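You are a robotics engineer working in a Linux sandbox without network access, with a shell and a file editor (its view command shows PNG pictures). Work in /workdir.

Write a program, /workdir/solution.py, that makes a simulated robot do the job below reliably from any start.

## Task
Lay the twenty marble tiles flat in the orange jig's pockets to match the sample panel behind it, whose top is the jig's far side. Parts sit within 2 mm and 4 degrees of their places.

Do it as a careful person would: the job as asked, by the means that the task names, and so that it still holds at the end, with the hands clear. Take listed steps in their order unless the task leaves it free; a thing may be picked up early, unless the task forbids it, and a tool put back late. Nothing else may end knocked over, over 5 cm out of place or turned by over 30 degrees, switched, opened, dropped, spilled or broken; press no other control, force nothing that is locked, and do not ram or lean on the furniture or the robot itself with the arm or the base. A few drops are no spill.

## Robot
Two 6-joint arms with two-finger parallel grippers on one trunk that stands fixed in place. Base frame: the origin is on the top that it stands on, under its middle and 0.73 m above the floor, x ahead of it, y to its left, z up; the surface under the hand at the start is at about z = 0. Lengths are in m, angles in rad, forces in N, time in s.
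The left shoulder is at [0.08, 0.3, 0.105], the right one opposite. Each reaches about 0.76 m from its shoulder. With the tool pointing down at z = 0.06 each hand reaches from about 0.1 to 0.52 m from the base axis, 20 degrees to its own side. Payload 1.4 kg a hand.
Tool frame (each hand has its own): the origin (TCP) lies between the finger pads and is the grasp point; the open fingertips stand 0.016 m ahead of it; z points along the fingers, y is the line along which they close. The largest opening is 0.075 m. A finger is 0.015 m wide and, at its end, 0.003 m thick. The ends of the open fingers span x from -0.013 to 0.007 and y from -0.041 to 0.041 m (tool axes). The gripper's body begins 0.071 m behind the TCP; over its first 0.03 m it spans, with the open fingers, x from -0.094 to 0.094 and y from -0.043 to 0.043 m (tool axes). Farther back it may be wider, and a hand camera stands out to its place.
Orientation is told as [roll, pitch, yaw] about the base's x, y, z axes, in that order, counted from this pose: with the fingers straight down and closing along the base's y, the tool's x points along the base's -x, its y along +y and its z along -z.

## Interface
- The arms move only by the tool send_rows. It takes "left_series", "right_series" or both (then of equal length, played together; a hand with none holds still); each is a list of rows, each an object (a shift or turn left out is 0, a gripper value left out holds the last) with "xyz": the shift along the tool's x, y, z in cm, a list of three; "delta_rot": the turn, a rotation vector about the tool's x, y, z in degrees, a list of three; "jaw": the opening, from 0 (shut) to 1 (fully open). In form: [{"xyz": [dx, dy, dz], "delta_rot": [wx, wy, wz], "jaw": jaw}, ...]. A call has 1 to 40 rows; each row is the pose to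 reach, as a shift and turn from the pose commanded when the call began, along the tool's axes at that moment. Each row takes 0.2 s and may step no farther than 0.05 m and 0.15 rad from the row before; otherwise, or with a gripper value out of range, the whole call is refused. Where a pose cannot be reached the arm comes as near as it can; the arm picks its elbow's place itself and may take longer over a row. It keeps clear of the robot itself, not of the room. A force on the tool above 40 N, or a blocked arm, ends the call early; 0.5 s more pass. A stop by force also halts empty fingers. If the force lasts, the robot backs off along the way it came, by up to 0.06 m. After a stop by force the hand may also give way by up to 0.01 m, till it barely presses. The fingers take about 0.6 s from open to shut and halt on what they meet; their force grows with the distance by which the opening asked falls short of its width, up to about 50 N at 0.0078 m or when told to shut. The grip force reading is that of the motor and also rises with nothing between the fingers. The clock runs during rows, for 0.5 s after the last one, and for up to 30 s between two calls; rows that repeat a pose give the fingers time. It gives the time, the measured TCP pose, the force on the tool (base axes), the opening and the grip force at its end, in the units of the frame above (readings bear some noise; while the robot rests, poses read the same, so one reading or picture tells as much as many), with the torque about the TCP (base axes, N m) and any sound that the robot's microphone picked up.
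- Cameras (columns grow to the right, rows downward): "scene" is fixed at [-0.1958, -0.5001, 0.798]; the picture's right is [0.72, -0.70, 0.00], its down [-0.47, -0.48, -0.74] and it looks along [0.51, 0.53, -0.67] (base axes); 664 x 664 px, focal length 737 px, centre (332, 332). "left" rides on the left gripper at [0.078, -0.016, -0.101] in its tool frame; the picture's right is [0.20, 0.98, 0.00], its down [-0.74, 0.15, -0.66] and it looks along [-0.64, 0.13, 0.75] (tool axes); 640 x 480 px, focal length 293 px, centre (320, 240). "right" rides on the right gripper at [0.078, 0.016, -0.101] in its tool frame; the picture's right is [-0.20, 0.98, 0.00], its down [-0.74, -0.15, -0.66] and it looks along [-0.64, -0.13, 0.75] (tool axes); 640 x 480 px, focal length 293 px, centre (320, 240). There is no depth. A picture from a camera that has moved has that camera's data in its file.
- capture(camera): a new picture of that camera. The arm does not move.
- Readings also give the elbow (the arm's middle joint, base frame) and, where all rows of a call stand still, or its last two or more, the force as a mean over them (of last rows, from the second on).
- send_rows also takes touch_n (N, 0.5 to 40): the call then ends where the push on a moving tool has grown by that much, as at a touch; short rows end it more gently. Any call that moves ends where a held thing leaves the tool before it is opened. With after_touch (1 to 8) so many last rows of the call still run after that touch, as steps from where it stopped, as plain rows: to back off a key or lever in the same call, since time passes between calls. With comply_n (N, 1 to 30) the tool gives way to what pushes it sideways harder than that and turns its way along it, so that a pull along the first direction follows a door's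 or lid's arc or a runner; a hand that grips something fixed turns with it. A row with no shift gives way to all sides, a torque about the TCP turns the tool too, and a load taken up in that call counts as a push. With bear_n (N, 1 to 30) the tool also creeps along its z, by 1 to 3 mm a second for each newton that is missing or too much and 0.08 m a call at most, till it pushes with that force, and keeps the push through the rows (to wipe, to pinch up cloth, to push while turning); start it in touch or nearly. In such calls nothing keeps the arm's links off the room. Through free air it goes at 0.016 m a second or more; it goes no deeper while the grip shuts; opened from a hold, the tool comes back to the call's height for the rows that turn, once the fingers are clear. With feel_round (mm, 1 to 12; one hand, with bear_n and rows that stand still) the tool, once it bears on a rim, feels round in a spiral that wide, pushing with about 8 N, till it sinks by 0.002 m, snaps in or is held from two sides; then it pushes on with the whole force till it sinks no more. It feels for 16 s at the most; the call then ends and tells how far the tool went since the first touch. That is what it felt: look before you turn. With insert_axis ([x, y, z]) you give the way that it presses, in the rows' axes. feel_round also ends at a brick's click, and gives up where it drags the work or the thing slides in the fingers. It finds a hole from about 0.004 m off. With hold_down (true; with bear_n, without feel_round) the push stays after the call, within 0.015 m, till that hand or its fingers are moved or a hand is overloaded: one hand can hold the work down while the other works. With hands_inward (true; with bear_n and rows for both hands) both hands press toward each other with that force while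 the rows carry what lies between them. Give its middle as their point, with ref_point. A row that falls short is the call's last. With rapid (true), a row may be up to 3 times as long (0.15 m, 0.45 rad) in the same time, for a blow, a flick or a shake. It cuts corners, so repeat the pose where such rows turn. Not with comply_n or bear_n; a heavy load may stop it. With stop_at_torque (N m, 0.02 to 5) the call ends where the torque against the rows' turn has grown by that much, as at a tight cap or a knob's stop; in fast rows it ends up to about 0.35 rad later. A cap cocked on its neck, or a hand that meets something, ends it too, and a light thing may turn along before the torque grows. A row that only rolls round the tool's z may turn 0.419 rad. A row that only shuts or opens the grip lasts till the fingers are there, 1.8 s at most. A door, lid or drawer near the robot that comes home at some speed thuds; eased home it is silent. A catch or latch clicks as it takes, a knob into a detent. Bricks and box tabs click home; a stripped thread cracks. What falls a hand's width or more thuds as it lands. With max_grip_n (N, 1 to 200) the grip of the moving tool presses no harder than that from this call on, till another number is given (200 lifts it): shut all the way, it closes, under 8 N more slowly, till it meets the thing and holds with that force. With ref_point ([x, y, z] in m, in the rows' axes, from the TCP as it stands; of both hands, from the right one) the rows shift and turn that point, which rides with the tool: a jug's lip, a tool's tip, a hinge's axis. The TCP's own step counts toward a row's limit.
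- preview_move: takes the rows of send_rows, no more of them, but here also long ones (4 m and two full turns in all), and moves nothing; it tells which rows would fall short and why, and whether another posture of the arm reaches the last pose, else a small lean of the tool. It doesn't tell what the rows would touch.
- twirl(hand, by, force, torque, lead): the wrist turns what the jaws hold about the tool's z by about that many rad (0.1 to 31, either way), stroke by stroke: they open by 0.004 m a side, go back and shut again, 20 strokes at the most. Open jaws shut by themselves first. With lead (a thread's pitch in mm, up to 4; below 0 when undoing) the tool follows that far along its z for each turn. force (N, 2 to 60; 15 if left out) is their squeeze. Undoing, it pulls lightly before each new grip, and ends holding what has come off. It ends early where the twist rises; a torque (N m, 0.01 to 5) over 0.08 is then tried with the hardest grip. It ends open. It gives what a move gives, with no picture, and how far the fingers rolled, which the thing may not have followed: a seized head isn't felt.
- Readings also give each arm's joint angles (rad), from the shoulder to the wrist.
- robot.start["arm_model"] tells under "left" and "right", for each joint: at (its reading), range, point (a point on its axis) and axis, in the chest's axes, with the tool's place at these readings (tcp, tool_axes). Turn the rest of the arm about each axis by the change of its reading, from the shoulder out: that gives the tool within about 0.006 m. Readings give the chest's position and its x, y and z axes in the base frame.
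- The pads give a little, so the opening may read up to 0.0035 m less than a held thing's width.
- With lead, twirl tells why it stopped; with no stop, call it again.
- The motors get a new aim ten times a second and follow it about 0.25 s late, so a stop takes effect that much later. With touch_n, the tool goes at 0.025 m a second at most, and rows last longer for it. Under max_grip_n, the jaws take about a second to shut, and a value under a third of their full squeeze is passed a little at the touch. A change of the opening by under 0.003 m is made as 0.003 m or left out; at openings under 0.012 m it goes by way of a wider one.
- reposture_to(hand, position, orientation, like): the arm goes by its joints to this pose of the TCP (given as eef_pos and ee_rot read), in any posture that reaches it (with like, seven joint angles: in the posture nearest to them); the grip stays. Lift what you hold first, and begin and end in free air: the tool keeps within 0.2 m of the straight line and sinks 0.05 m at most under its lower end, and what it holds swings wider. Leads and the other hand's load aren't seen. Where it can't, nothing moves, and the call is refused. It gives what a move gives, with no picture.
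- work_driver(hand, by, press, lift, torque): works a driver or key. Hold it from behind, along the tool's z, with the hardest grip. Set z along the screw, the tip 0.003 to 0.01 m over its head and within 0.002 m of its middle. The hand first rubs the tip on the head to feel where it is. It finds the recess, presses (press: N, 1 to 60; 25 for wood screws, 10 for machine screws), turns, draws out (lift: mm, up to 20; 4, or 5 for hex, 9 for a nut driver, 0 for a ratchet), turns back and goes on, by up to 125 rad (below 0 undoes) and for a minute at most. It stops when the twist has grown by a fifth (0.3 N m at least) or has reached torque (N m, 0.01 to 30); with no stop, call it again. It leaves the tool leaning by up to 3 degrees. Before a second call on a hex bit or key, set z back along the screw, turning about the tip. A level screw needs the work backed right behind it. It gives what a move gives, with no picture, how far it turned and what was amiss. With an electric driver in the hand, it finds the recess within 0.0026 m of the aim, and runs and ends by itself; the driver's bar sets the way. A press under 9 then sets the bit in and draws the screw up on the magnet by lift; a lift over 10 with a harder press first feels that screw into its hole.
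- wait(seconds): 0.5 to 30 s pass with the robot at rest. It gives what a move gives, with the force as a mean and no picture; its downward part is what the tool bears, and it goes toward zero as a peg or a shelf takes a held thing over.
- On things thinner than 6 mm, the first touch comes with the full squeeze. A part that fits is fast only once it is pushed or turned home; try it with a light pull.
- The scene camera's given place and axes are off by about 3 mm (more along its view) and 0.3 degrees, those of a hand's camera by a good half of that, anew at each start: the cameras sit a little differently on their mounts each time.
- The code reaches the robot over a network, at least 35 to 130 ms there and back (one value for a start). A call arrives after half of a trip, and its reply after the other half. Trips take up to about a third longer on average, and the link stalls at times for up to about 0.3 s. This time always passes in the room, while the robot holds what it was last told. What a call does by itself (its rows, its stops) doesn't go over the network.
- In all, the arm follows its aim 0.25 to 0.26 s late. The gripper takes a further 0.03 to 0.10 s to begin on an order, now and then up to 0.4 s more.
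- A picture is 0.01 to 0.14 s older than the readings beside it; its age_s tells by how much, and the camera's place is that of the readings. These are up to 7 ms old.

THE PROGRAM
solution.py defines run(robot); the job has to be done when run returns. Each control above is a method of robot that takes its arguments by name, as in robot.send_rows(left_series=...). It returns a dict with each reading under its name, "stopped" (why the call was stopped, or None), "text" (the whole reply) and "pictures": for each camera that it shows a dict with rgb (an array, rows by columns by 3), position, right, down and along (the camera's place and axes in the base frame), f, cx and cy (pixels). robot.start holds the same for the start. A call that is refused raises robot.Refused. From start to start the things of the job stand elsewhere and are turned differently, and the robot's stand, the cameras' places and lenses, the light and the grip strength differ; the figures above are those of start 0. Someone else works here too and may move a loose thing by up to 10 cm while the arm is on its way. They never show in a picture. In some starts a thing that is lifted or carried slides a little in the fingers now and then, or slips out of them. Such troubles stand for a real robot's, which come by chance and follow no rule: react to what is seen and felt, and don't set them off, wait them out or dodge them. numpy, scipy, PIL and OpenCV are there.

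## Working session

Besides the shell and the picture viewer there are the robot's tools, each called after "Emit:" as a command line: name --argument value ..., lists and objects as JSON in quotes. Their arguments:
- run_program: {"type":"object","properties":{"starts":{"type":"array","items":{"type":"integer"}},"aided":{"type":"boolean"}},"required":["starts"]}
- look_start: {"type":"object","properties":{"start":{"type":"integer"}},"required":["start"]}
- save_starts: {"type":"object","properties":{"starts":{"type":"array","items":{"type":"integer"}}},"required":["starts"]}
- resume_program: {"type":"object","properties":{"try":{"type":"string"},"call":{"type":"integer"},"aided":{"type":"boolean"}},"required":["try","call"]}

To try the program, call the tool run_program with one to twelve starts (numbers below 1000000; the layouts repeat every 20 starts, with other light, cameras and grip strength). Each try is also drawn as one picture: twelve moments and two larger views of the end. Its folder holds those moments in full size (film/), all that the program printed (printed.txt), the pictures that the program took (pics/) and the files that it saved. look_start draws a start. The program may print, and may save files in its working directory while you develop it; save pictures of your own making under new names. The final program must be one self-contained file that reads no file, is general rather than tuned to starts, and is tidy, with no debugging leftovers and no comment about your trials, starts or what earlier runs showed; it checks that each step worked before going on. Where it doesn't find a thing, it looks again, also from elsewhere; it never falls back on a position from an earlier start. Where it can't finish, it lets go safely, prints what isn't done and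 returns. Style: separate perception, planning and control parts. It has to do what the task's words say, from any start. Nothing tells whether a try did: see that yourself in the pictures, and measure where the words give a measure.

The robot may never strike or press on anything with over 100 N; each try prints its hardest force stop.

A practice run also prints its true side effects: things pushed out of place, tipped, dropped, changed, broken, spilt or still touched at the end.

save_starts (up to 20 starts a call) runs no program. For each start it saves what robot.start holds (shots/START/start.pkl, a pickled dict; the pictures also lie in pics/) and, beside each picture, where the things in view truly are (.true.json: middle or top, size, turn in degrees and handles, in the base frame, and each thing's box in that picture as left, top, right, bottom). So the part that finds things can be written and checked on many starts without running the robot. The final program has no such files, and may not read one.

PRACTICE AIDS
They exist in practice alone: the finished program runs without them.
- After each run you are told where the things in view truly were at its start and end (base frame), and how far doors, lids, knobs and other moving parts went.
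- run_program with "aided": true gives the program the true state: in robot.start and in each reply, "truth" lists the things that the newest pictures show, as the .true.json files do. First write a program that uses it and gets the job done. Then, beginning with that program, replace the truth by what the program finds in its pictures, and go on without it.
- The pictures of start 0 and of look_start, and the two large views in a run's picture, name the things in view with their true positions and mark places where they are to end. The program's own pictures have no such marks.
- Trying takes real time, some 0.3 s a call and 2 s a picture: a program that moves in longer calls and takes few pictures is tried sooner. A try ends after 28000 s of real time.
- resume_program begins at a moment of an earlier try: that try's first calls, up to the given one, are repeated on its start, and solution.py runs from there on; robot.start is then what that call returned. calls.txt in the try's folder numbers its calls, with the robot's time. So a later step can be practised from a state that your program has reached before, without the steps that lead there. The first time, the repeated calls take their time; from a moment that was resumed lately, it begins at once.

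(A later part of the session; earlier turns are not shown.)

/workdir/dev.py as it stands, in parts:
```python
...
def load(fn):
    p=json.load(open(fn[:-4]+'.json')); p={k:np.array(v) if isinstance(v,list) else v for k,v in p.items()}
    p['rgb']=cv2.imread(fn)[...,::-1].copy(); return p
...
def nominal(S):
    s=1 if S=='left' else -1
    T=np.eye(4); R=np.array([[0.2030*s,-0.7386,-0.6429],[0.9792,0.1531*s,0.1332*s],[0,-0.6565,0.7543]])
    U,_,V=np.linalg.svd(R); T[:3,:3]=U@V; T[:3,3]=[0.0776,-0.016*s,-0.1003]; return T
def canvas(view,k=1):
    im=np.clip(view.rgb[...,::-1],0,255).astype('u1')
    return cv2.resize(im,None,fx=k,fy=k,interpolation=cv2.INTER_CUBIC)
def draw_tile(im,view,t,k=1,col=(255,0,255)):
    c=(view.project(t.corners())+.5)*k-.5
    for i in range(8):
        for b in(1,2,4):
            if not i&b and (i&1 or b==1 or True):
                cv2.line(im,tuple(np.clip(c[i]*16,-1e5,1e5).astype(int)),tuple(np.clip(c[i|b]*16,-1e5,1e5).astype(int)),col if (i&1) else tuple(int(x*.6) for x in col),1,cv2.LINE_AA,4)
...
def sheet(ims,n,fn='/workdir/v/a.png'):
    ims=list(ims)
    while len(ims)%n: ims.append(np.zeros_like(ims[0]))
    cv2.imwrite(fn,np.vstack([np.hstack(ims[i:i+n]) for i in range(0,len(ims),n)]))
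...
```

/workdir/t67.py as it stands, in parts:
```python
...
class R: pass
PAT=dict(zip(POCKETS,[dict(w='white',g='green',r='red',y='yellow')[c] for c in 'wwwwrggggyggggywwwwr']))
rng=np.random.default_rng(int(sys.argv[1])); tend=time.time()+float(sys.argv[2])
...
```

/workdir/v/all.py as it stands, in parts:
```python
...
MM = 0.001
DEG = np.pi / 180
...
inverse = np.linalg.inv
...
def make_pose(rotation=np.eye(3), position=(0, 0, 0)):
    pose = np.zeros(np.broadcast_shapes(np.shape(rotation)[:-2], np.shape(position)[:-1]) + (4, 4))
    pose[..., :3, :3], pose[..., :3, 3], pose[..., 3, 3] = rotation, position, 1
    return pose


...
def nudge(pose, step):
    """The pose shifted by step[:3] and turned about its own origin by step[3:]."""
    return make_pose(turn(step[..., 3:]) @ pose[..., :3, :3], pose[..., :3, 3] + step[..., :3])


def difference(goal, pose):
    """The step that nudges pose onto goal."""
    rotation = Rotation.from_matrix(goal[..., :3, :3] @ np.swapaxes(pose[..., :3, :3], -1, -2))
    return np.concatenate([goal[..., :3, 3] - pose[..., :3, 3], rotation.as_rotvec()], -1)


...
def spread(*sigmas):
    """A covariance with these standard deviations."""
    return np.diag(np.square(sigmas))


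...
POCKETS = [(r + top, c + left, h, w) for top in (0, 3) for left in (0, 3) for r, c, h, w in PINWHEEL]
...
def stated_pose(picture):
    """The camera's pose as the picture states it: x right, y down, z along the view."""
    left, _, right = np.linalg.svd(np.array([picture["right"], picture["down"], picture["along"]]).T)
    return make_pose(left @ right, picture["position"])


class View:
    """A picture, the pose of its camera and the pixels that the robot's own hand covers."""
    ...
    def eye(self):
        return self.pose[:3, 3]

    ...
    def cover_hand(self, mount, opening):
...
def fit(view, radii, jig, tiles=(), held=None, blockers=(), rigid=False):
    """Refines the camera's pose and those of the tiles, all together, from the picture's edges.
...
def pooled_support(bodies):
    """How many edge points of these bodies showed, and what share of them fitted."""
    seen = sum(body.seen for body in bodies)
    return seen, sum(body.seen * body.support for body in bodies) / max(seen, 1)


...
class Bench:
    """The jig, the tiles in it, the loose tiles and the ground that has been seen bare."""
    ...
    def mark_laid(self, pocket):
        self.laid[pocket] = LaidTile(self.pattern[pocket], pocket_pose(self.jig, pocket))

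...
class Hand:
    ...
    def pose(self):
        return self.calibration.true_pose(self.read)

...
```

```bash
cd /workdir && cat parts/b_percept.py; cat dev.py
```

```text
# ======================================================================================
# Perception
# ======================================================================================

HAND_BODY_ROW = 350
FINGER_OUTLINE = np.array([[6.7, 6.6, -7], [6.6, 2.56, 15.6], [5.7, 0.05, 15.5], [-5.8, 0, 15.2], [-21.5, 0.6, -3.9]]) * MM


def stated_pose(picture):
    """The camera's pose as the picture states it: x right, y down, z along the view."""
    left, _, right = np.linalg.svd(np.array([picture["right"], picture["down"], picture["along"]]).T)
    return make_pose(left @ right, picture["position"])


class View:
    """A picture, the pose of its camera and the pixels that the robot's own hand covers."""

    def __init__(self, picture, pose, covariance):
        self.rgb = cv2.GaussianBlur(np.asarray(picture["rgb"], np.float32), (0, 0), 0.55)
        self.focal = picture["f"]
        self.centre = np.array([picture["cx"], picture["cy"]]) - 0.5
        self.pose, self.covariance = pose, covariance
        self.prior = pose, covariance
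        self.support, self.seen = 0.0, 0
        self.clear = np.ones(self.rgb.shape[:2], np.float32)
        self.clear[:3], self.clear[-3:], self.clear[:, :3], self.clear[:, -3:] = 0, 0, 0, 0

    @property
    def eye(self):
        return self.pose[:3, 3]

    def pixels(self, local):
        return np.where(local[..., 2:] > 0, self.focal * local[..., :2] / np.maximum(local[..., 2:], 1e-3) + self.centre, -99)

    def project(self, points):
        return self.pixels(apply(inverse(self.pose), points))

    def on_plane(self, pixels, height):
        """Where the rays through these pixels meet a level plane; far away if they never do."""
        flat = (np.asarray(pixels) - self.centre) / self.focal
        rays = np.concatenate([flat, np.ones_like(flat[..., :1])], -1) @ self.pose[:3, :3].T
        return self.eye + rays * (height - self.eye[2]) / np.minimum(rays[..., 2:], -1e-3)

    def cover_hand(self, mount, opening):
        for side in (-1, 1):
            sections = self.pixels(apply(inverse(mount), finger_sections(opening, side)))
            for lower, upper in zip(sections, sections[1:]):
                hull = cv2.convexHull(np.round(np.r_[lower, upper]).astype(np.int32))
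                cv2.fillConvexPoly(self.clear, hull, 0)
                cv2.polylines(self.clear, [hull], True, 0, 7)
        self.clear[HAND_BODY_ROW:] = 0

    def cover_solids(self, boxes, spheres):
        """Marks where these things stand between the camera and the bench."""
        rows, columns = np.mgrid[2:self.clear.shape[0]:4, 2:self.clear.shape[1]:4]
        ends = self.on_plane(np.stack([columns, rows], -1), TILE_HEIGHT).reshape(-1, 3)
        rays = (ends - self.eye) / np.linalg.norm(ends - self.eye, axis=1, keepdims=True)
        centres = spheres[:, :3] - self.eye
        along = rays @ centres.T
        behind = (along > 0) & (np.sum(centres ** 2, axis=1) - along ** 2 < spheres[:, 3] ** 2)
        covered = (hidden_by(self, ends, boxes) | behind.any(1)).reshape(rows.shape)
        self.clear[cv2.resize(covered.astype(np.uint8), self.clear.shape[::-1], interpolation=cv2.INTER_NEAREST) > 0] = 0

    def is_clear(self, pixels):
        return sample(self.clear, pixels) > 0.99

    def is_near(self, xy):
        """Whether the camera looks down on this place steeply enough."""
        return np.linalg.norm(xy - self.eye[:2], axis=-1) < 2.2 * self.eye[2]

    def shows(self, points, blockers=()):
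        return self.is_clear(self.project(points)) & ~hidden_by(self, points, blockers)

    def colours(self):
        return classify_colours(self)

    def slopes(self):
        """The colours' slopes to the right and downward, scaled so that a plain edge comes to about one."""
        smooth = np.sqrt(cv2.GaussianBlur(self.rgb, (0, 0), 0.5) + 4)
        across, down = (cv2.Sobel(smooth, cv2.CV_32F, *order, scale=0.125) for order in ((1, 0), (0, 1)))
        scale = cv2.dilate(np.sqrt(np.sum(across ** 2 + down ** 2, axis=2)), np.ones((5, 5)))[..., None] + 0.12
        return across / scale, down / scale


def sample(image, pixels):
    """The image's values at these pixels, zero outside it."""
    flat = np.clip(pixels, -9, 9999).reshape(-1, 2).astype(np.float32)
    padded = np.zeros((len(flat) // 512 + 1, 512, 2), np.float32)
    padded.reshape(-1, 2)[:len(flat)] = flat
    values = cv2.remap(image, padded, None, cv2.INTER_LINEAR)
    return values.reshape((-1,) + image.shape[2:])[:len(flat)].reshape(pixels.shape[:-1] + image.shape[2:])


def ramp(value, low, high):
    return np.clip((value - low) / (high - low), 0, 1).astype(np.float32)


def classify_colours(view):
    """How much each pixel looks like each material, judged against the bench's wood."""
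    log = np.log(cv2.GaussianBlur(view.rgb, (0, 0), 0.8) + 4)
    red, yellow, light = log[..., 0] - log[..., 1], log[..., 1] - log[..., 2], log.mean(2)
    rows, columns = np.mgrid[:red.shape[0]:4, :red.shape[1]:4]
    ground = view.on_plane(np.stack([columns, rows], -1), 0)
    near = (np.abs(ground[..., 0] - 0.32) < 0.32) & (np.abs(ground[..., 1]) < 0.6) & (view.clear[::4, ::4] > 0)
    tints = np.stack([red, yellow, light], -1)[::4, ::4]
    woody = near & (np.abs(tints[..., 0] - 0.18) < 0.12) & (np.abs(tints[..., 1] - 0.15) < 0.17)
    wood = np.median(tints[woody], axis=0) if woody.sum() > 150 else np.array([0.18, 0.14, np.median(light)])
    red, yellow, light = red - wood[0], yellow - wood[1], light - wood[2]
    crimson = 0.85 * (red - 0.2) - yellow
    return {
        "green": ramp(-red, 0.17, 0.27) * ramp(yellow, -0.09, -0.03),
        "yellow": ramp(yellow - np.maximum(red, 0), 0.16, 0.3),
        "red": ramp(red, 0.18, 0.28) * ramp(crimson, 0.07, 0.15),
        "white": ramp(-red - yellow + 0.2 * np.maximum(light, 0), 0.08, 0.15) * ramp(light, -0.35, -0.05)
        * ramp(red, -0.27, -0.2),
        "orange": ramp(red, 0.1, 0.2) * ramp(crimson, 0.15, 0.07) * ramp(yellow - red, 0.2, 0.1),
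        "wood": ramp(np.hypot(red, yellow * 0.8), 0.11, 0.07),
    }


# ---- Edges ---------------------------------------------------------------------------

def points_along(view, starts, ends, spacing=4.0, margin=3.0):
    """Points on segments, evenly spaced in the picture; also their directions and segments' numbers."""
    lengths = np.minimum(np.linalg.norm(view.project(ends) - view.project(starts), axis=1), 400)
    margin = np.minimum(margin, np.maximum(lengths / 2, 3.5))
    counts = np.maximum(((lengths - 2 * margin) / spacing + 1).astype(int), 0)
    index = np.repeat(np.arange(len(starts)), counts)
    rank = np.arange(len(index)) - np.repeat(np.cumsum(counts) - counts, counts)
    share = 0.5 + (rank - (counts[index] - 1) / 2) * spacing / lengths[index]
    directions = (ends - starts)[index]
    return starts[index] + directions * share[:, None], directions, index


def image_normals(view, points, directions, outward):
    """The points' pixels, and the edge's normals there that point the way of outward."""
    pixels = view.project(points)
    along = view.project(points + directions * 1e-3) - pixels
    normals = along[:, ::-1] * [-1, 1] / (np.linalg.norm(along, axis=1, keepdims=True) + 1e-12)
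    side = np.sum((view.project(points + outward * 1e-4) - pixels) * normals, axis=1)
    return pixels, normals * np.where(side < 0, -1, 1)[:, None]


BEVEL = np.array([0.27, 0.27, 0.4]) * MM
PROFILE_STEP = 0.5
PROFILE_PAD = 4


def profiles(view, pixels, normals, radius):
    """Colours across an edge, averaged along it, and the offsets at which they were taken."""
    reach = int(np.ceil(radius / PROFILE_STEP)) + PROFILE_PAD + 1
    offsets = np.arange(-reach, reach + 1) * PROFILE_STEP
    across = pixels[:, None] + normals[:, None] * offsets[:, None]
    along = normals[:, ::-1] * [-1, 1]
    grid = across[:, :, None] + along[:, None, None] * np.arange(-2, 3)[:, None]
    return sample(view.rgb, grid).mean(2), offsets[PROFILE_PAD:-PROFILE_PAD]


def shifted(profile, steps):
    return profile[:, PROFILE_PAD + steps:profile.shape[1] - PROFILE_PAD + steps]


def best_peak(response, weight, offsets, radius):
    """The offset and strength of each response's best peak."""
    before, here, after = response[:, :-2], response[:, 1:-1], response[:, 2:]
    strength = np.where((here >= before) & (here > after), here * weight[:, 1:-1], 0)
    best = np.argmax(strength * np.exp(-0.5 * (offsets[1:-1] / radius) ** 2), axis=1)
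    at = np.arange(len(best)), best
    fraction = 0.5 * (before[at] - after[at]) / np.minimum(before[at] - 2 * here[at] + after[at], -1e-6)
    return offsets[1:-1][best] + PROFILE_STEP * np.clip(fraction, -1, 1), strength[at]


def tint(rgb):
    """Coordinates in which shade counts for less than hue."""
    log = np.log(rgb + 8)
    return np.stack([log[..., 0] - log[..., 1], 0.8 * (log[..., 1] - log[..., 2]), 0.25 * log.mean(-1)], -1)


def find_steps(view, pixels, normals, inside, radius):
    """Where the colour first leaves that of the face inside the edge, and how plain that step is."""
    profile, offsets = profiles(view, pixels, normals, radius + 1.5)
    response = np.linalg.norm(shifted(profile, 1) - shifted(profile, -1), axis=2)
    unlike = np.linalg.norm(tint(shifted(profile, 0)) - tint(inside)[:, None], axis=2)
    low = unlike[:, :len(offsets) // 2].min(1, keepdims=True)
    limit = low + np.clip(0.45 * (unlike.max(1, keepdims=True) - low), 0.02, 0.16)
    belonging = np.cumsum(np.clip((limit - unlike) / (limit - low), -1, 1), axis=1)
    weight = np.exp((belonging - belonging.max(1, keepdims=True)) / 2.5) * (np.abs(offsets) <= radius + 0.3)
    offset, strength = best_peak(response, weight, offsets, 1.5 * radius)
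    return offset, ramp(strength, 1.2, 5) * ramp(low[:, 0], 0.3, 0.18)


def find_ridges(view, pixels, normals, radius):
    """Where a rib's light top runs; normals point away from its visible flank."""
    profile, offsets = profiles(view, pixels, normals, radius)
    grey = profile.mean(2)
    response = shifted(grey, 0) - (shifted(grey, -3) + shifted(grey, 3)) / 2
    warm = ramp(np.log((shifted(profile, 0)[..., 0] + 4) / (shifted(profile, 0)[..., 2] + 4)), 0.15, 0.3)
    offset, strength = best_peak(response, warm * (shifted(grey, 0) > shifted(grey, -3) - 3), offsets, radius)
    return offset, ramp(strength, 2.5, 9)


def hidden_by(view, points, boxes, margin=0.7 * MM):
    """Which points lie behind one of these boxes."""
    hidden = np.zeros(len(points), bool)
    for box in boxes:
        back = inverse(box.pose)
        eye = apply(back, view.eye)
        rays = apply(back, points) - eye + 1e-12
        first, second = (-box.half - margin - eye) / rays, (box.half + margin - eye) / rays
        enter, leave = np.minimum(first, second).max(1), np.maximum(first, second).min(1)
        hidden |= (enter < leave) & (enter < 1) & (leave > 0)
    return hidden


def face_spots(view, tile, normal, others):
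    """The spots of a tile's face that show, and their colours; None if there are too few."""
    first, second = np.eye(3)[normal == 0]
    grid = np.linspace(-0.75, 0.75, 6)
    points = apply(tile.pose, np.array([normal + a * first + b * second for a in grid for b in grid]) * tile.half)
    pixels = view.project(points)
    shown = view.is_clear(pixels) & ~hidden_by(view, points, others, 0)
    return (points[shown], sample(view.rgb, pixels[shown])) if shown.sum() >= 3 else None


def colours_near(points, spots, colours):
    nearest = np.argsort(np.linalg.norm(points[:, None] - spots, axis=2), axis=1)[:, :7]
    return np.median(colours[nearest], axis=1)


def tile_edges(view, tile, others, top_only):
    """The edges of a tile that can be measured: their ends, outward ways and the faces inside."""
    eye = apply(inverse(tile.pose), view.eye)
    up, sides = np.eye(3)[2], np.array([(1, 0, 0), (0, 1, 0), (-1, 0, 0), (0, -1, 0)], float)
    aheads = np.roll(sides, -1, axis=0)
    rims = view.project(apply(tile.pose, np.array([sides + up, sides + up + 0.1 * aheads, sides - up]) * tile.half))
    along, down = rims[1] - rims[0], rims[2] - rims[0]
    widths = np.abs(along[:, 0] * down[:, 1] - along[:, 1] * down[:, 0]) / (np.linalg.norm(along, axis=1) + 1e-12)
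    widths *= sides @ eye > np.abs(sides) @ tile.half
    top = face_spots(view, tile, up, others)
    edges = []
    for k, (side, ahead) in enumerate(zip(sides, aheads)):
        if top is not None and not 1.6 < widths[k] < 3:
            level = up * (0.3 if 0 < widths[k] < 3 else 1)
            edges.append((side + level - ahead, side + level + ahead, side, top))
        face = face_spots(view, tile, side, others) if widths[k] >= 3 else None
        if face is None:
            continue
        if not top_only:
            edges.append((side - up - ahead, side - up + ahead, -up, face))
        for way, neighbour in ((ahead, (k + 1) % 4), (-ahead, (k - 1) % 4)):
            if widths[neighbour] < 1.6:
                edges.append((side + way + up, side + way - up * (0.2 if top_only else 1), way, face))
    if not edges:
        return None
    starts, ends, outward, faces = zip(*edges)
    half = tile.half - BEVEL
    return apply(tile.pose, starts * half), apply(tile.pose, ends * half), outward @ tile.pose[:3, :3].T, faces


def measure_tile(view, tile, others, top_only, radius):
    """Edge points of a tile, the pixels where they were found, their normals and weights."""
    edges = tile_edges(view, tile, others, top_only)
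    if edges is None:
        return None
    starts, ends, outward, faces = edges
    points, directions, index = points_along(view, starts, ends)
    pixels, normals = image_normals(view, points, directions, outward[index])
    keep = view.is_clear(pixels) & ~hidden_by(view, points, others)
    if keep.sum() < 3:
        return None
    inside = np.concatenate([colours_near(points[keep & (index == k)], *face) for k, face in enumerate(faces)])
    offset, weight = find_steps(view, pixels[keep], normals[keep], inside, radius)
    return points[keep], pixels[keep] + normals[keep] * offset[:, None], normals[keep], weight


def measure_ribs(view, jig, tiles, radius):
    points, directions, _ = points_along(view, apply(jig, RIBS[:, 0]), apply(jig, RIBS[:, 1]), 6.0, 6.0)
    pixels, normals = image_normals(view, points, directions, np.array([0, 0, 1.0]))
    keep = view.is_clear(pixels) & ~hidden_by(view, points, tiles, 2.2 * MM)
    if keep.sum() < 3:
        return None
    offset, weight = find_ridges(view, pixels[keep], normals[keep], radius)
    return points[keep], pixels[keep] + normals[keep] * offset[:, None], normals[keep], weight


# ---- Fitting -------------------------------------------------------------------------

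EDGE_NOISE = 0.6


def edge_terms(view, points, found, normals):
    """Each edge's miss in pixels, and how it changes as its point moves."""
    local = apply(inverse(view.pose), points)
    miss = np.sum((view.pixels(local) - found) * normals, axis=1)
    slope = np.c_[normals, -np.sum(normals * local[:, :2], axis=1) / local[:, 2]] * view.focal / local[:, 2:]
    return miss, slope @ view.pose[:3, :3].T


def rigid_slopes(slope, points, origin):
    return np.c_[slope, np.cross(points - origin, slope)]


def fit(view, radii, jig, tiles=(), held=None, blockers=(), rigid=False):
    """Refines the camera's pose and those of the tiles, all together, from the picture's edges.

    The tiles stand still in the world and a held one rides with the camera. Each starts from its pose
    and is drawn toward its prior. Each is told its new covariance, how many edge points of it showed
    and what share of them bore it out; the view is told the same of the jig's ribs. With rigid, the
    tiles in the world stay at their priors.
    """
    bodies = [view] + list(tiles) + ([held] if held else [])
    solids = bodies[1:] + list(blockers)
    begun, stiffness = [body.prior[0] for body in bodies], [np.linalg.inv(body.prior[1]) for body in bodies]
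    moved = np.array([difference(body.pose, start) for body, start in zip(bodies, begun)])
    if rigid:
        stiffness[1:1 + len(tiles)] = [1e4 * matrix for matrix in stiffness[1:1 + len(tiles)]]
    if held:
        moved[-1] = difference(begun[0] @ inverse(view.pose) @ held.pose, begun[-1])
    for radius in radii:
        found = [measure_ribs(view, jig, solids, radius)]
        for tile in bodies[1:]:
            others = [other for other in solids if other is not tile and np.linalg.norm(other.xy - tile.xy) < 0.13]
            in_jig = tile is not held and over_jig(jig, tile.xy)
            found.append(measure_tile(view, tile, others, in_jig, min(radius, 2) if tile is held else radius))
        anchors = [np.eye(4)] + [inverse(body.pose) for body in bodies[1:]]
        for scale in (0.7 * radius, 0.45 * radius, 0.3 * radius):
            normal_matrix, gradient = np.zeros((6 * len(bodies),) * 2), np.zeros(6 * len(bodies))
            for k, (body, measured) in enumerate(zip(bodies, found)):
                own = np.arange(6 * k, 6 * k + 6)
                normal_matrix[np.ix_(own, own)] += stiffness[k]
                gradient[own] += stiffness[k] @ moved[k]
                if measured is None:
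                    body.seen, body.support = 0, 0.0
                    continue
                points, pixels, normals, weight = measured
                points = apply(body.pose @ anchors[k], points) if k else points
                miss, slope = edge_terms(view, points, pixels, normals)
                body.seen, body.support = len(miss), np.mean((np.abs(miss) < 0.9) & (weight > 0.2))
                if k == 0:
                    slopes = -rigid_slopes(slope, points, view.eye)
                else:
                    slopes = rigid_slopes(slope, points, body.pose[:3, 3])
                    if body is not held:
                        slopes, own = np.c_[-rigid_slopes(slope, points, view.eye), slopes], np.r_[0:6, own]
                weighted = slopes.T * weight / (1 + (miss / scale) ** 2) / EDGE_NOISE ** 2
                normal_matrix[np.ix_(own, own)] += weighted @ slopes
                gradient[own] += weighted @ miss
            moved -= np.linalg.solve(normal_matrix, gradient).reshape(-1, 6)
            for body, start, step in zip(bodies, begun, moved):
                body.pose = nudge(start, step)
            if held:
                held.pose = view.pose @ inverse(begun[0]) @ held.pose
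    covariance = np.linalg.inv(normal_matrix)
    for k, body in enumerate(bodies):
        body.covariance = covariance[6 * k:6 * k + 6, 6 * k:6 * k + 6]


def fit_mount(picture, mount, opening):
    """The camera's true pose on the hand, from the outline of the fingertips, and the share of it that fitted."""
    view = View(picture, mount, None)
    prior = np.linalg.inv(spread(2 * MM, 1.5 * MM, 2 * MM, 0.1 * DEG, 0.1 * DEG, 0.1 * DEG))
    outlines = [(FINGER_OUTLINE + [0, opening / 2, 0]) * [1, side, 1] for side in (-1, 1)]
    starts, ends = np.concatenate([o[:-1] for o in outlines]), np.concatenate([o[1:] for o in outlines])
    outward = np.array([[0, 1, 0], [0, 0, 1], [0, -1, 0], [0, -1, 0]] * 2) * np.repeat([[1, -1, 1], [1, 1, 1]], 4, axis=0)
    moved = np.zeros(6)
    for radius in (10, 7, 4, 2, 1.5):
        points, directions, index = points_along(view, starts, ends, 2.5, 1.8)
        pixels, normals = image_normals(view, points, directions, outward[index])
        dark = np.median(sample(view.rgb, view.project(np.array([[0, s * (opening / 2 + MM), -5 * MM] for s in (-1, 1)]))), 0)
        offset, weight = find_steps(view, pixels, normals, np.tile(dark, (len(pixels), 1)), radius)
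        for scale in (0.7 * radius, 0.45 * radius, 0.3 * radius):
            miss, slope = edge_terms(view, points, pixels + normals * offset[:, None], normals)
            slopes = -rigid_slopes(slope, points, view.eye)
            weighted = slopes.T * weight / (1 + (miss / scale) ** 2) / 0.4 ** 2
            moved -= np.linalg.solve(weighted @ slopes + prior, weighted @ miss + prior @ moved)
            view.pose = nudge(mount, moved)
    return view.pose, np.mean((np.abs(miss) < 0.5) & (weight > 0.3))


# ---- Finding tiles by their colour ---------------------------------------------------

def plan_view(view, image, middle, height, size, step):
    """The image redrawn from above on a level square; rows run along x and columns along y."""
    ticks = (np.arange(size) - size // 2) * step
    x, y = np.meshgrid(ticks + middle[0], ticks + middle[1], indexing="ij")
    return sample(image, view.project(np.stack([x, y, np.full_like(x, height)], -1)))


def drawn(polygon, size, step):
    """The convex hull of points (x, y) drawn as a plan view about the origin."""
    canvas = np.zeros((size, size), np.uint8)
    corners = np.round((polygon[:, ::-1] / step + size // 2) * 16).astype(np.int32)
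    cv2.fillConvexPoly(canvas, cv2.convexHull(corners), 1, shift=4)
    return canvas.astype(np.float32)


def match_tile(view, colour, image, middle):
    """The level tile near middle whose outline best covers the colour, and a score up to 1."""
    step, height = 1.5 * MM, TILE_HEIGHT / 2
    likeness = plan_view(view, image * view.clear, middle, height, 125, step)
    known = plan_view(view, view.clear, middle, height, 125, step)
    best = None, -1.0
    tile = Tile(colour, np.eye(4))
    for yaw in np.arange(0, tile.symmetry, 6 * DEG):
        tile.pose = make_pose(turn_z(yaw), [*middle, height])
        outline = view.on_plane(view.project(tile.corners()), height)[:, :2] - middle
        whole, top = drawn(outline, 81, step), drawn(outline[1::2], 81, step)
        ring = cv2.dilate(whole, np.ones((7, 7))) - whole
        inner = 0.55 * top + 0.45 * whole if colour == "white" else whole
        shown, filled, spilt = (cv2.matchTemplate(a, b / b.sum(), cv2.TM_CCORR)
                                for a, b in ((known, inner), (likeness, inner), (likeness, ring)))
        score = (filled + 0.85 * (1 - shown)) - 0.7 * spilt - 3 * np.maximum(0.55 - shown, 0)
        at = np.unravel_index(score.argmax(), score.shape)
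        if score[at] > best[1]:
            best = make_pose(turn_z(yaw), [*(middle + (np.array(at) - 22) * step), height]), score[at]
    tile = Tile(colour, best[0], flat_spread(6 * MM, 6 * DEG))
    tile.match = best[1]
    return tile


def silhouette(view, tile, grow=0):
    canvas = np.zeros(view.clear.shape, np.uint8)
    hull = cv2.convexHull(np.round(np.clip(view.project(tile.corners()), -2000, 2000)).astype(np.int32))
    cv2.fillConvexPoly(canvas, hull, 1)
    if grow:
        cv2.polylines(canvas, [hull], True, 1, 2 * grow + 1)
    return canvas > 0


def find_tiles(view, wanted, ignore):
    """Level tiles whose place wanted(xy) accepts, apart from those in ignore."""
    tiles = []
    for colour in TILE_SIZES:
        image = view.colours[colour] * view.clear
        for known in ignore:
            image[silhouette(view, known, 2)] = 0
        blobs = cv2.morphologyEx((image > 0.5).astype(np.uint8), cv2.MORPH_OPEN, np.ones((3, 3)))
        _, labels, stats, _ = cv2.connectedComponentsWithStats(blobs)
        for label in np.flatnonzero(stats[1:, cv2.CC_STAT_AREA] > 30) + 1:
            rest = labels == label
            for _ in range(3):
                depth = cv2.distanceTransform(rest.astype(np.uint8), cv2.DIST_L2, 3)
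                core = np.argwhere(depth > 0.8 * depth.max())[:, ::-1]
                seed = core[np.argmin(np.linalg.norm(core - core.mean(0), axis=1))]
                middle = view.on_plane(seed, TILE_HEIGHT / 2)
                if not (view.is_near(middle[:2]) and wanted(middle[:2])):
                    break
                area = silhouette(view, Tile(colour, make_pose(position=middle))).sum()
                if not 0.3 * area < rest.sum() < 4 * area:
                    break
                tile = match_tile(view, colour, image, middle[:2])
                if tile.match < 0.5:
                    break
                tiles.append(tile)
                rest &= ~silhouette(view, tile, 2)
                if not rest.any():
                    break
    return tiles

import glob, json, pickle, sys, time
_src=''.join(open(f).read() for f in sorted(glob.glob('/workdir/parts/[a-y]_*.py')))
open('/workdir/v/all.py','w').write(_src)
exec(compile(_src,'/workdir/v/all.py','exec'))
np.set_printoptions(precision=2,suppress=True,linewidth=200)
def load(fn):
    p=json.load(open(fn[:-4]+'.json')); p={k:np.array(v) if isinstance(v,list) else v for k,v in p.items()}
    p['rgb']=cv2.imread(fn)[...,::-1].copy(); return p
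def start(s): return pickle.load(open(f'/workdir/shots/{s}/start.pkl','rb'))
def truth(s): return json.load(open(f'/workdir/shots/{s}/pics/000_scene.true.json'))['things']
def nominal(S):
    s=1 if S=='left' else -1
    T=np.eye(4); R=np.array([[0.2030*s,-0.7386,-0.6429],[0.9792,0.1531*s,0.1332*s],[0,-0.6565,0.7543]])
    U,_,V=np.linalg.svd(R); T[:3,:3]=U@V; T[:3,3]=[0.0776,-0.016*s,-0.1003]; return T
def canvas(view,k=1):
    im=np.clip(view.rgb[...,::-1],0,255).astype('u1')
    return cv2.resize(im,None,fx=k,fy=k,interpolation=cv2.INTER_CUBIC)
def draw_tile(im,view,t,k=1,col=(255,0,255)):
    c=(view.project(t.corners())+.5)*k-.5
    for i in range(8):
        for b in(1,2,4):
            if not i&b and (i&1 or b==1 or True):
                cv2.line(im,tuple(np.clip(c[i]*16,-1e5,1e5).astype(int)),tuple(np.clip(c[i|b]*16,-1e5,1e5).astype(int)),col if (i&1) else tuple(int(x*.6) for x in col),1,cv2.LINE_AA,4)
def draw_jig(im,view,jig,k=1,col=(255,255,0)):
    for s in RIBS:
        c=(view.project(apply(jig,s))+.5)*k-.5
        cv2.line(im,tuple(np.clip(c[0]*16,-1e5,1e5).astype(int)),tuple(np.clip(c[1]*16,-1e5,1e5).astype(int)),col,1,cv2.LINE_AA,4)
def labels(view):
    im=np.zeros(view.rgb.shape,'f4')
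    for n,c in dict(green=(0,200,0),yellow=(0,255,255),red=(0,0,255),white=(255,255,255),orange=(0,130,255),wood=(90,60,40)).items():
        im+=view.colours[n][...,None]*np.array(c,'f4')
    return np.clip(im*(.3+.7*view.clear[...,None]),0,255).astype('u1')
def sheet(ims,n,fn='/workdir/v/a.png'):
    ims=list(ims)
    while len(ims)%n: ims.append(np.zeros_like(ims[0]))
    cv2.imwrite(fn,np.vstack([np.hstack(ims[i:i+n]) for i in range(0,len(ims),n)]))
def picmap(run,log):
    fs=sorted((f for f in glob.glob(run+'/pics/*.png') if not f.split('/')[-1].startswith('000')),key=lambda f:int(f.split('/')[-1].split('_')[0]))
    ns=[i+1 for i,(n,kw,r) in enumerate(log) if n=='capture']
    return dict(zip(ns,fs))
_runs={}
def runlog(k):
    if k not in _runs:
        run=sorted(glob.glob('/workdir/runs/%03d_*%s'%(int(str(k).split(':')[0]),'start'+str(k).split(':')[1] if ':' in str(k) else '')))[0]; L=pickle.load(open(run+'/log.pkl','rb')); L['pm']=picmap(run,L['log']); _runs[k]=L
    return _runs[k]
def unpk(p):
    t=Tile(p[0],p[1].copy(),p[2][1],p[5] if len(p)>5 else None); t.prior=p[2]; t.support,t.seen=p[3:5]; return t
def restore(k,n):
    """bench, view, held as they were before the study of call n"""
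    L=runlog(k); s=L['states'][n]; name,kw,r=L['log'][n-1]; cam=kw['camera']
    pic=dict(r['pictures'][cam]); pic['rgb']=cv2.imread(L['pm'][n])[...,::-1].copy()
    b=Bench(s['jig']); b.pattern=s['pattern']; b.loose=[unpk(p) for p in s['loose']]; [b.mark_laid(k) for k in s['laid']]
    v=View(pic,*s['prior']); H=s['hands']
    if cam!='scene': v.cover_hand(H[cam]['mount'],H[cam]['opening'])
    v.cover_solids(b.fixtures,np.concatenate([MAST]+[arm_spheres(S,h['pose'])[HAND_SPHERES.stop if S==cam else 0:] for S,h in H.items()]))
    return b,v,(unpk(s['held']) if s['held'] else None),s,cam
def truths(k,n): return [x for x in runlog(k)['log'][n-1][2].get('truth',[]) if 'marble' in x['name']]
def crop(view,t,others=(),top=False,K=5,R=70,radius=1.5,label=''):
    im=canvas(view,K); draw_tile(im,view,t,K)
    m=measure_tile(view,t,list(others),top,radius)
    if m is not None:
        miss,_=edge_terms(view,*m[:3])
        for p,w,e in zip(m[1],m[3],miss): cv2.circle(im,tuple(((p+.5)*K-.5).astype(int)),2,(0,0,255) if w<=.2 else (0,255,255) if abs(e)>.9 else (255,0,0),-1)
    c=(view.project(t.pose[:3,3])*K).astype(int); im=cv2.copyMakeBorder(im,R*K,R*K,R*K,R*K,0)
    im=im[c[1]:c[1]+2*R*K,c[0]:c[0]+2*R*K].copy(); cv2.putText(im,f'{label} {t.seen}/{t.support:.2f}',(5,20),0,.7,(255,0,255),2); return im
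```

```bash
cd /workdir && ls runs/028_start216/pics runs/029_start216/pics; cat > t71.py <<'E'
from dev import *
jig=make_pose(position=(0.348,0.05,0))
pat=dict(zip(POCKETS,[dict(w='white',r='red',g='green',y='yellow')[c] for c in 'wwwwrggggyggggywwwwr']))
mount=nominal('right'); ims=[]
rng=np.random.default_rng(0)
fs=['runs/026_start216/pics/%d_right.png'%i for i in (619,659,663,669,671,684,686,700)]+sorted(glob.glob('runs/02[89]_start216/pics/*right.png'))
for f in fs:
    if f.split('/')[-1].startswith('000'): continue
    pic=load(f); best=None; st=stated_pose(pic)
    for k in range(25):
        b=Bench(jig); b.pattern=pat
        for i,p in enumerate(POCKETS):
            if i!=9: b.mark_laid(p)
        p0=nudge(st,np.r_[np.array([4,-4,-8])*MM+rng.normal(0,4*MM,3),np.array([0,1.5,0])*DEG+rng.normal(0,1.5*DEG,3)])
        v=View(pic,p0,spread(*[8*MM]*3,*[3*DEG]*3)); v.cover_hand(mount,0.026)
        laid=list(b.laid.values())
        fit(v,(14,10,6,4,2.5,1.5),jig,laid,None,[],rigid=True)
        s=pooled_support([v]+laid)
        if best is None or s[0]*s[1]>best[0][0]*best[0][1]: best=s,v,laid
    s,v,laid=best
    d=difference(v.pose@inverse(mount),st@inverse(mount))
    print(f,s,'tool err',(d[:3]/MM).round(1),(d[3:]/DEG).round(1),'cam z',v.eye[2].round(3),flush=True)
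    im=canvas(v); [draw_tile(im,v,t) for t in laid]; cv2.putText(im,f[5:],(5,20),0,.6,(255,0,255),2); ims.append(im[:360])
sheet(ims,3)
E
timeout 550 python t71.py
```

```text
runs/028_start216/pics:
684_scene.json
684_scene.png
685_right.json
685_right.png
686_left.json
686_left.png

runs/029_start216/pics:
700_scene.json
700_scene.png
701_right.json
701_right.png
702_left.json
702_left.png
runs/026_start216/pics/619_right.png (948, np.float64(0.7710970464135021)) tool err [ 3.2 -7.5 -5.2] [-3.6 -0.1  0.8] cam z 0.155
runs/026_start216/pics/659_right.png (0, 0.0) tool err [  4.   -8.6 -15. ] [-0.8  1.5 -2.2] cam z 0.063
runs/026_start216/pics/663_right.png (0, 0.0) tool err [  8.5  -2.7 -13.6] [-5.7  1.9 -0. ] cam z 0.031
runs/026_start216/pics/669_right.png (421, np.float64(0.9002375296912114)) tool err [ 1.8 -3.4 -8.5] [-2.7  1.4 -0.5] cam z 0.075
runs/026_start216/pics/671_right.png (312, np.float64(0.8173076923076923)) tool err [ 1.4 -5.8 -6.1] [-3.7  1.1 -0.5] cam z 0.073
runs/026_start216/pics/684_right.png (237, np.float64(0.8059071729957806)) tool err [-0.8  0.7 -4.8] [-2.5  1.3  1.1] cam z 0.074
runs/026_start216/pics/686_right.png (235, np.float64(0.8425531914893617)) tool err [ 7.6 -7.3 -0.1] [-3.3 -0.1  0.7] cam z 0.072
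runs/026_start216/pics/700_right.png (535, np.float64(0.8803738317757009)) tool err [ 2.7 -5.7 -2.6] [-3.2 -0.   1.1] cam z 0.144
runs/028_start216/pics/685_right.png (203, np.float64(0.8669950738916257)) tool err [ 1.7 -6.1 -5.6] [-3.3  0.8 -0. ] cam z 0.033
runs/029_start216/pics/701_right.png (169, np.float64(0.5502958579881657)) tool err [  2.2 -10.3   3.7] [-6.1  2.5 -5.2] cam z 0.037
```

View /workdir/v/a.png

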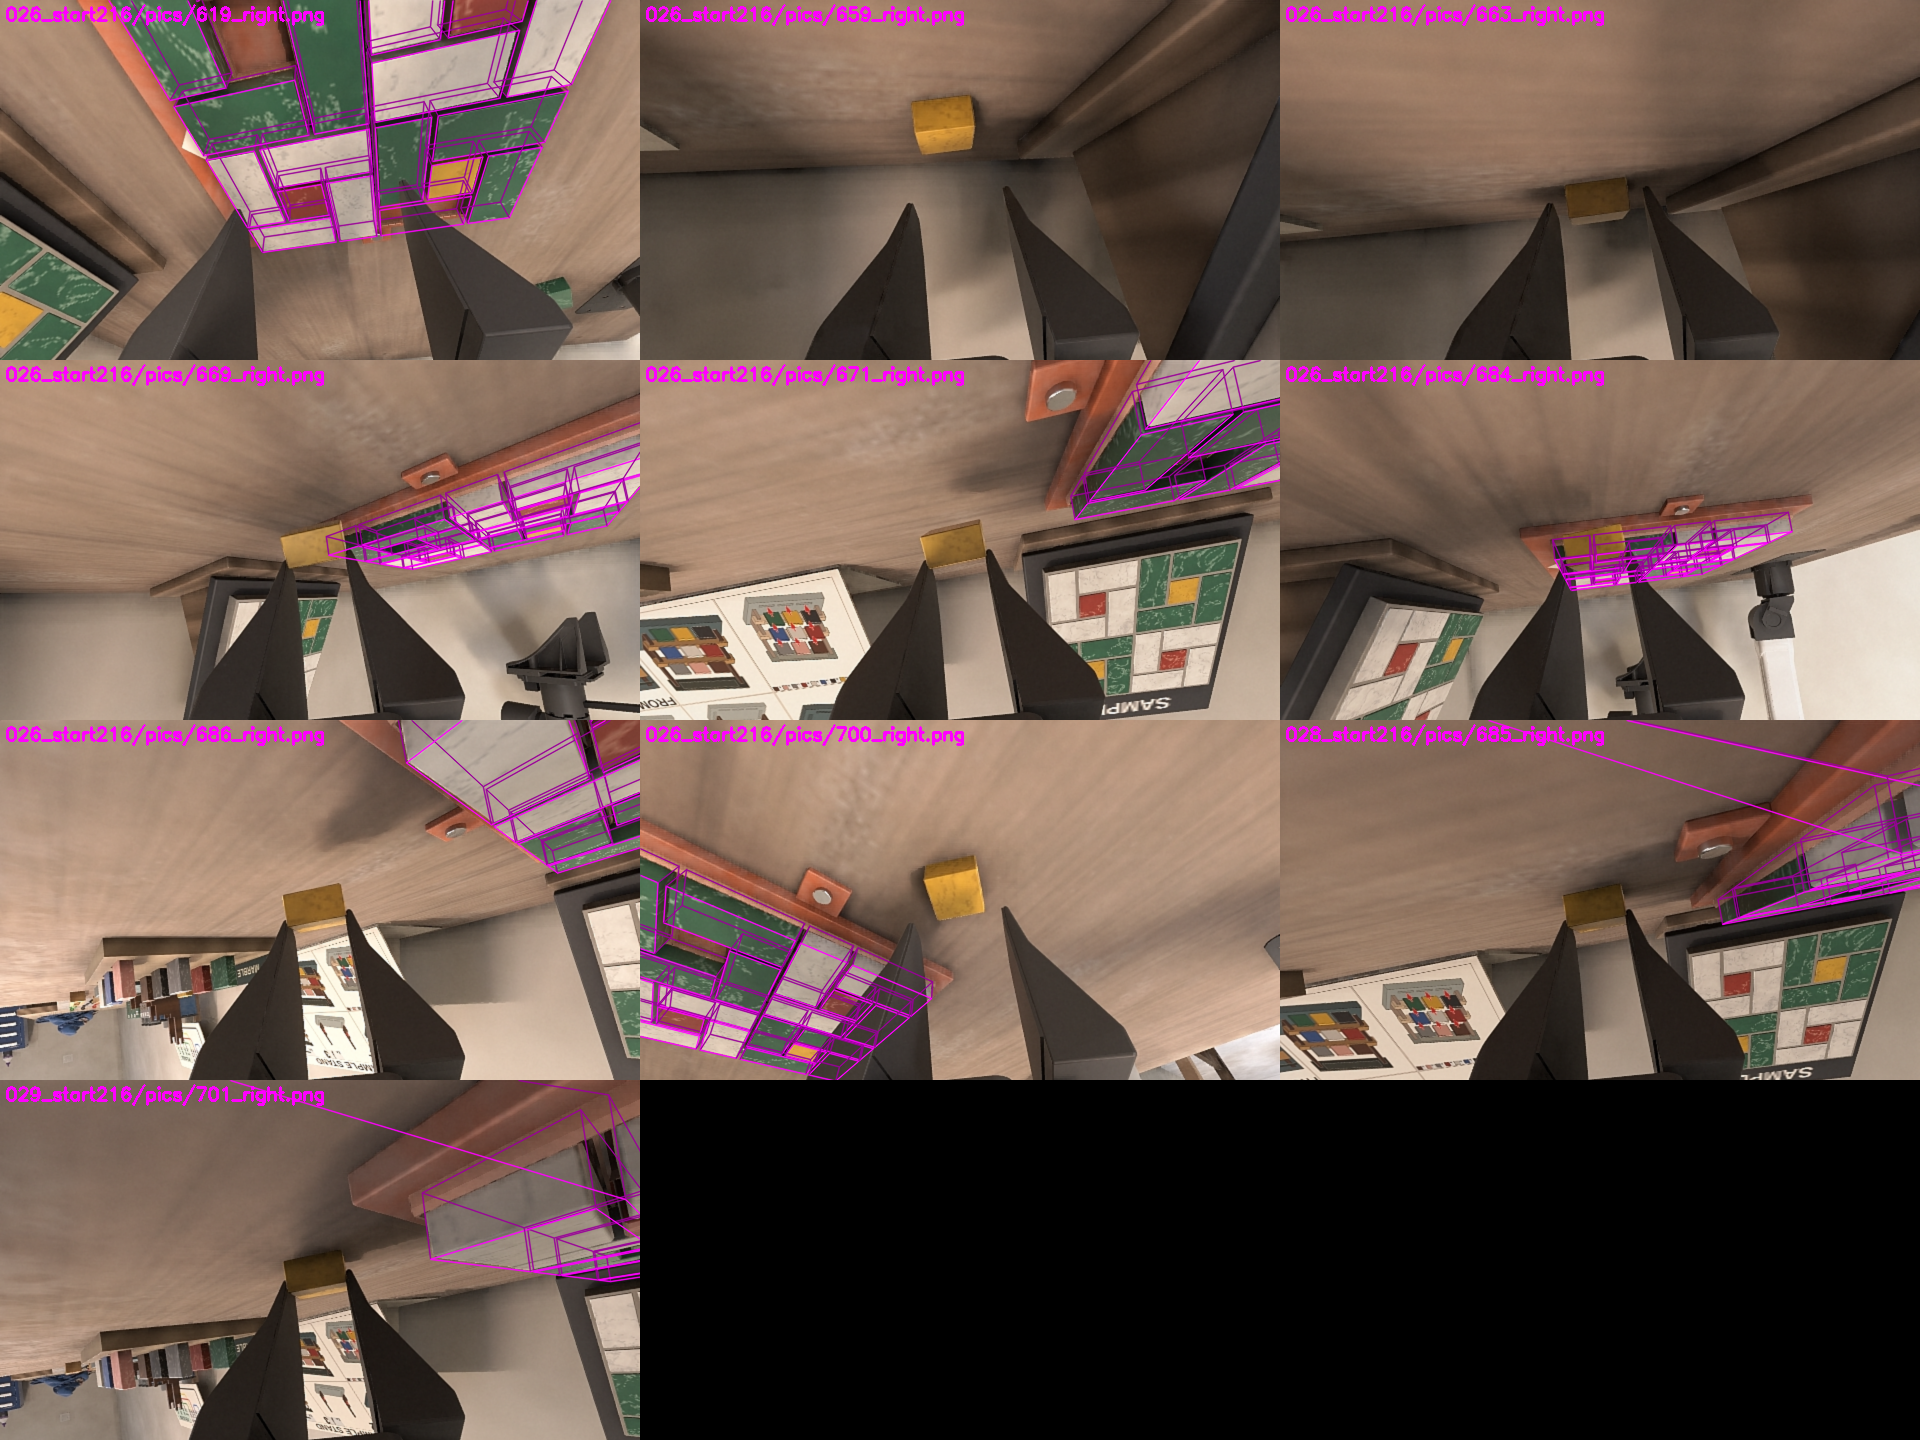

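```bash
cd /workdir && cat parts/b_psearch.py | sed -n 1,140p; grep -n "is_near" parts/*.py; grep -c "doesn't match" runs/02[2-7]_*/printed.txt | grep -v ":0"
```

```text
# ---- Weighing many poses at once -----------------------------------------------------

STRETCH = 9 * MM
CHANCE_EDGE = 0.3


@functools.lru_cache
def probes(size):
    """For a box: short stretches of its edges with the two faces that meet there, and spots on its faces with theirs."""
    half, unit = np.array(size) / 2, np.eye(3)
    ticks = [(np.arange(count) + 0.5) / count * 2 - 1 for count in np.round(2 * half / STRETCH)]
    stretches, meeting, spots, normals = [], [], [], []
    for a, b, c in ((0, 1, 2), (1, 2, 0), (2, 0, 1)):
        for first, second, tick in itertools.product((-unit[b], unit[b]), (-unit[c], unit[c]), ticks[a]):
            stretches.append(first + second + np.outer(tick + np.linspace(-0.7, 0.7, 4) / len(ticks[a]), unit[a]))
            meeting.append([first, second])
        for normal, u, v in itertools.product((-unit[a], unit[a]), ticks[b], ticks[c]):
            spots.append(normal + u * unit[b] + v * unit[c])
            normals.append(normal)
    return np.array(stretches) * (half - BEVEL), np.array(meeting), np.array(spots) * half, np.array(normals)


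def edge_strength(view, pixels):
    """How plainly an edge runs along each of these rows of pixels, up to about one; also their lengths."""
    along = pixels[:, -1] - pixels[:, 0]
    length = np.linalg.norm(along, axis=1) + 1e-6
    across, down = (sample(image, pixels).mean(1) for image in view.slopes)
    return np.linalg.norm(across * along[:, 1:] - down * along[:, :1], axis=1) / length, length


def evidence(view, tile, poses, others):
    """How much the picture's edges and colours speak for each of these poses of the tile; zero is neutral.

    Also gives what a perfect match of the parts that show would have scored.
    """
    stretches, meeting, spots, normals = probes(tile.size)
    eyes = apply(inverse(poses), view.eye)
    others = [other for other in others if other.distance(poses[::len(poses) // 40 + 1, :3, 3]).min() < 0.06]

    facing = (np.einsum("gfk,nk->ngf", meeting, eyes) > np.abs(meeting) @ tile.half).any(-1)
    owner, index = np.nonzero(facing)
    points = apply(poses[owner], stretches[index])
    pixels = view.project(points)
    strength, length = edge_strength(view, pixels)
    weight = np.minimum(length / 9, 1) * view.is_clear(pixels).all(1) * ~hidden_by(view, points.mean(1), others)
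    score, most = (np.bincount(owner, weight * (value - CHANCE_EDGE), len(poses)) for value in (strength, 1))

    slant = (eyes @ normals.T - np.abs(normals) @ tile.half) / np.linalg.norm(eyes, axis=1, keepdims=True)
    owner, index = np.nonzero(slant > 0.1)
    points = apply(poses[owner], spots[index][:, None])[:, 0]
    weight = 0.3 * slant[owner, index] * view.shows(points, others)
    likeness = sample(view.colours[tile.colour], view.project(points))
    return score + np.bincount(owner, weight * (2 * likeness - 1), len(poses)), most + np.bincount(owner, weight, len(poses))


def best_pose(merit, poses, covariance, rounds=4):
    """The pose of greatest merit, sought in ever smaller random steps from the best of these poses."""
    rng = np.random.default_rng(0)
    merits = merit(poses)
    for scale in 0.6 ** np.arange(rounds):
        leaders = poses[np.argsort(-merits)[:20]]
        steps = rng.multivariate_normal(np.zeros(6), covariance * scale ** 2, (15, len(leaders)))
        poses = np.concatenate([leaders, nudge(leaders, steps).reshape(-1, 4, 4)])
        merits = merit(poses)
    return poses[merits.argmax()], merits.max()


def poses_round(pose, covariance, count):
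    steps = np.random.default_rng(0).multivariate_normal(np.zeros(6), covariance, count)
    return nudge(pose, np.r_[np.zeros((1, 6)), steps])


RELIEF_STEP, RELIEF_SIZE = 0.5 * MM, 721


def resting_poses(size, jig, tiles, places):
    """How a box of this size comes to lie on the bench, the jig and these tiles, when let down at each (x, y, yaw)."""
    middle = places[:, :2].mean(0)

    def cells(points):
        return np.round((points[..., :2] - middle) / RELIEF_STEP + RELIEF_SIZE // 2).astype(np.int32)

    relief = np.zeros((RELIEF_SIZE, RELIEF_SIZE), np.float32)
    cv2.fillConvexPoly(relief, cells(apply(jig, np.insert(PLATE, 2, 0, axis=1))), FLOOR)
    for ends in apply(jig, RIBS.reshape(-1, 3)).reshape(-1, 2, 3):
        cv2.line(relief, *map(tuple, cells(ends).tolist()), RIB_TOP, 1, cv2.LINE_4)
    for tile in sorted(tiles, key=lambda tile: tile.pose[2, 3]):
        cv2.fillConvexPoly(relief, cv2.convexHull(cells(tile.corners())), tile.corners()[:, 2].max())

    corners = np.array([(1, 1), (-1, 1), (-1, -1), (1, -1), (1, 1)]) * size[:2] / 2
    rim = np.concatenate([np.linspace(a, b, int(np.linalg.norm(b - a) / (0.8 * RELIEF_STEP)))
                          for a, b in zip(corners, corners[1:])])
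    level = make_pose(turn_z(places[:, 2]), np.insert(places[:, :2], 2, 0, axis=1))
    under = np.clip(cells(apply(level, np.insert(rim, 2, 0, axis=1))), 0, RELIEF_SIZE - 1)
    runs = len(rim) // 5
    heights = relief[under[..., 1], under[..., 0]][:, :5 * runs].reshape(-1, runs, 5).max(2)
    rim = np.float32(rim[2:5 * runs:5])

    slopes = np.zeros((len(places), 2), np.float32)
    steps = np.float32(list(itertools.product((0, -1, 1, -2, 2), repeat=2)))
    for stride in 0.25 * 0.5 ** np.arange(6, dtype=np.float32):
        lifts = ((heights - slopes @ rim.T)[:, None] - stride * steps @ rim.T).max(2)
        slopes += stride * steps[lifts.argmin(1)]
    tilts = turn(np.c_[np.arctan(slopes[:, 1]), -np.arctan(slopes[:, 0]), np.zeros(len(slopes))])
    return level @ make_pose(tilts, lifts.min(1)[:, None] * [0, 0, 1]) @ make_pose(position=(0, 0, size[2] / 2))


@functools.lru_cache
def ways_to_lie(size):
    """Poses, from its proper one, that a tile can have in or on its pocket; also which of them are seated."""
    pocket = next(pocket for pocket in POCKETS if pocket[2:] == ((2, 1) if size == LONG else (1, 1)))
    proper = pocket_pose(np.eye(4), pocket)
    shifts = np.array([-3.5, -2.5, -1.7, -0.8, -0.4, 0, 0.4, 0.8, 1.7, 2.5, 3.5]) * MM
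    yaws = np.array([-6, -3, -1.2, 0, 1.2, 3, 6]) * DEG
    places = np.array(list(itertools.product(shifts, shifts, yaws))) + [*proper[:2, 3], 0]
    poses = inverse(proper) @ resting_poses(size, np.eye(4), [], places)
    return poses, poses[:, 2, 3] < 0.5 * MM


def place_loose(view, guesses, others):
    """The tile near these guesses at it that the picture speaks for most.

    From afar, glare can make one colour look like another, so a close view has the last word on it.
    """
    tile, covariance = guesses[0], flat_spread(3 * MM, 3 * DEG)
    starts = np.concatenate([poses_round(guess.pose, covariance, 150) for guess in guesses])
    pose, _ = best_pose(lambda poses: evidence(view, tile, poses, others)[0], starts, covariance / 9, 3)
    is_close = np.linalg.norm(pose[:3, 3] - view.eye) < 0.19
    colours = [tile.colour] + [colour for colour, size in TILE_SIZES.items() if is_close and size == tile.size]
    return max((Tile(colour, pose, covariance) for colour in colours), key=lambda rival: match_of([view], rival, others))


def place_held(view, held, slide):
    """Moves a held tile to where the picture has it; its prior goes along if it has plainly slid."""
    expected, covariance = held.prior

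    def surprise(poses):
        steps = difference(poses, expected)
parts/b_percept.py:69:    def is_near(self, xy):
parts/b_percept.py:450:                if not (view.is_near(middle[:2]) and wanted(middle[:2])):
parts/d_bench.py:130:        laid, carried = [tile for tile in self.laid.values() if view.is_near(tile.xy)], [held] if held else []
parts/d_bench.py:158:                  if not tile.is_stray and view.is_near(tile.xy) and view.shows(top_points(tile), carried).mean() > 0.5]
parts/d_bench.py:172:            return view.is_near(tile.xy) and len(shown) > 15 and sample(view.colours["wood"], view.project(shown)).mean() > 0.7
parts/d_bench.py:185:        cells = self.open & ~self.bare & view.is_near(self.ground[..., :2])
runs/022_start39/printed.txt:4
runs/022_start46/printed.txt:2
runs/023_start44/printed.txt:2
runs/023_start76/printed.txt:2
runs/026_start206/printed.txt:1
runs/026_start216/printed.txt:2
runs/027_start216/printed.txt:2
```

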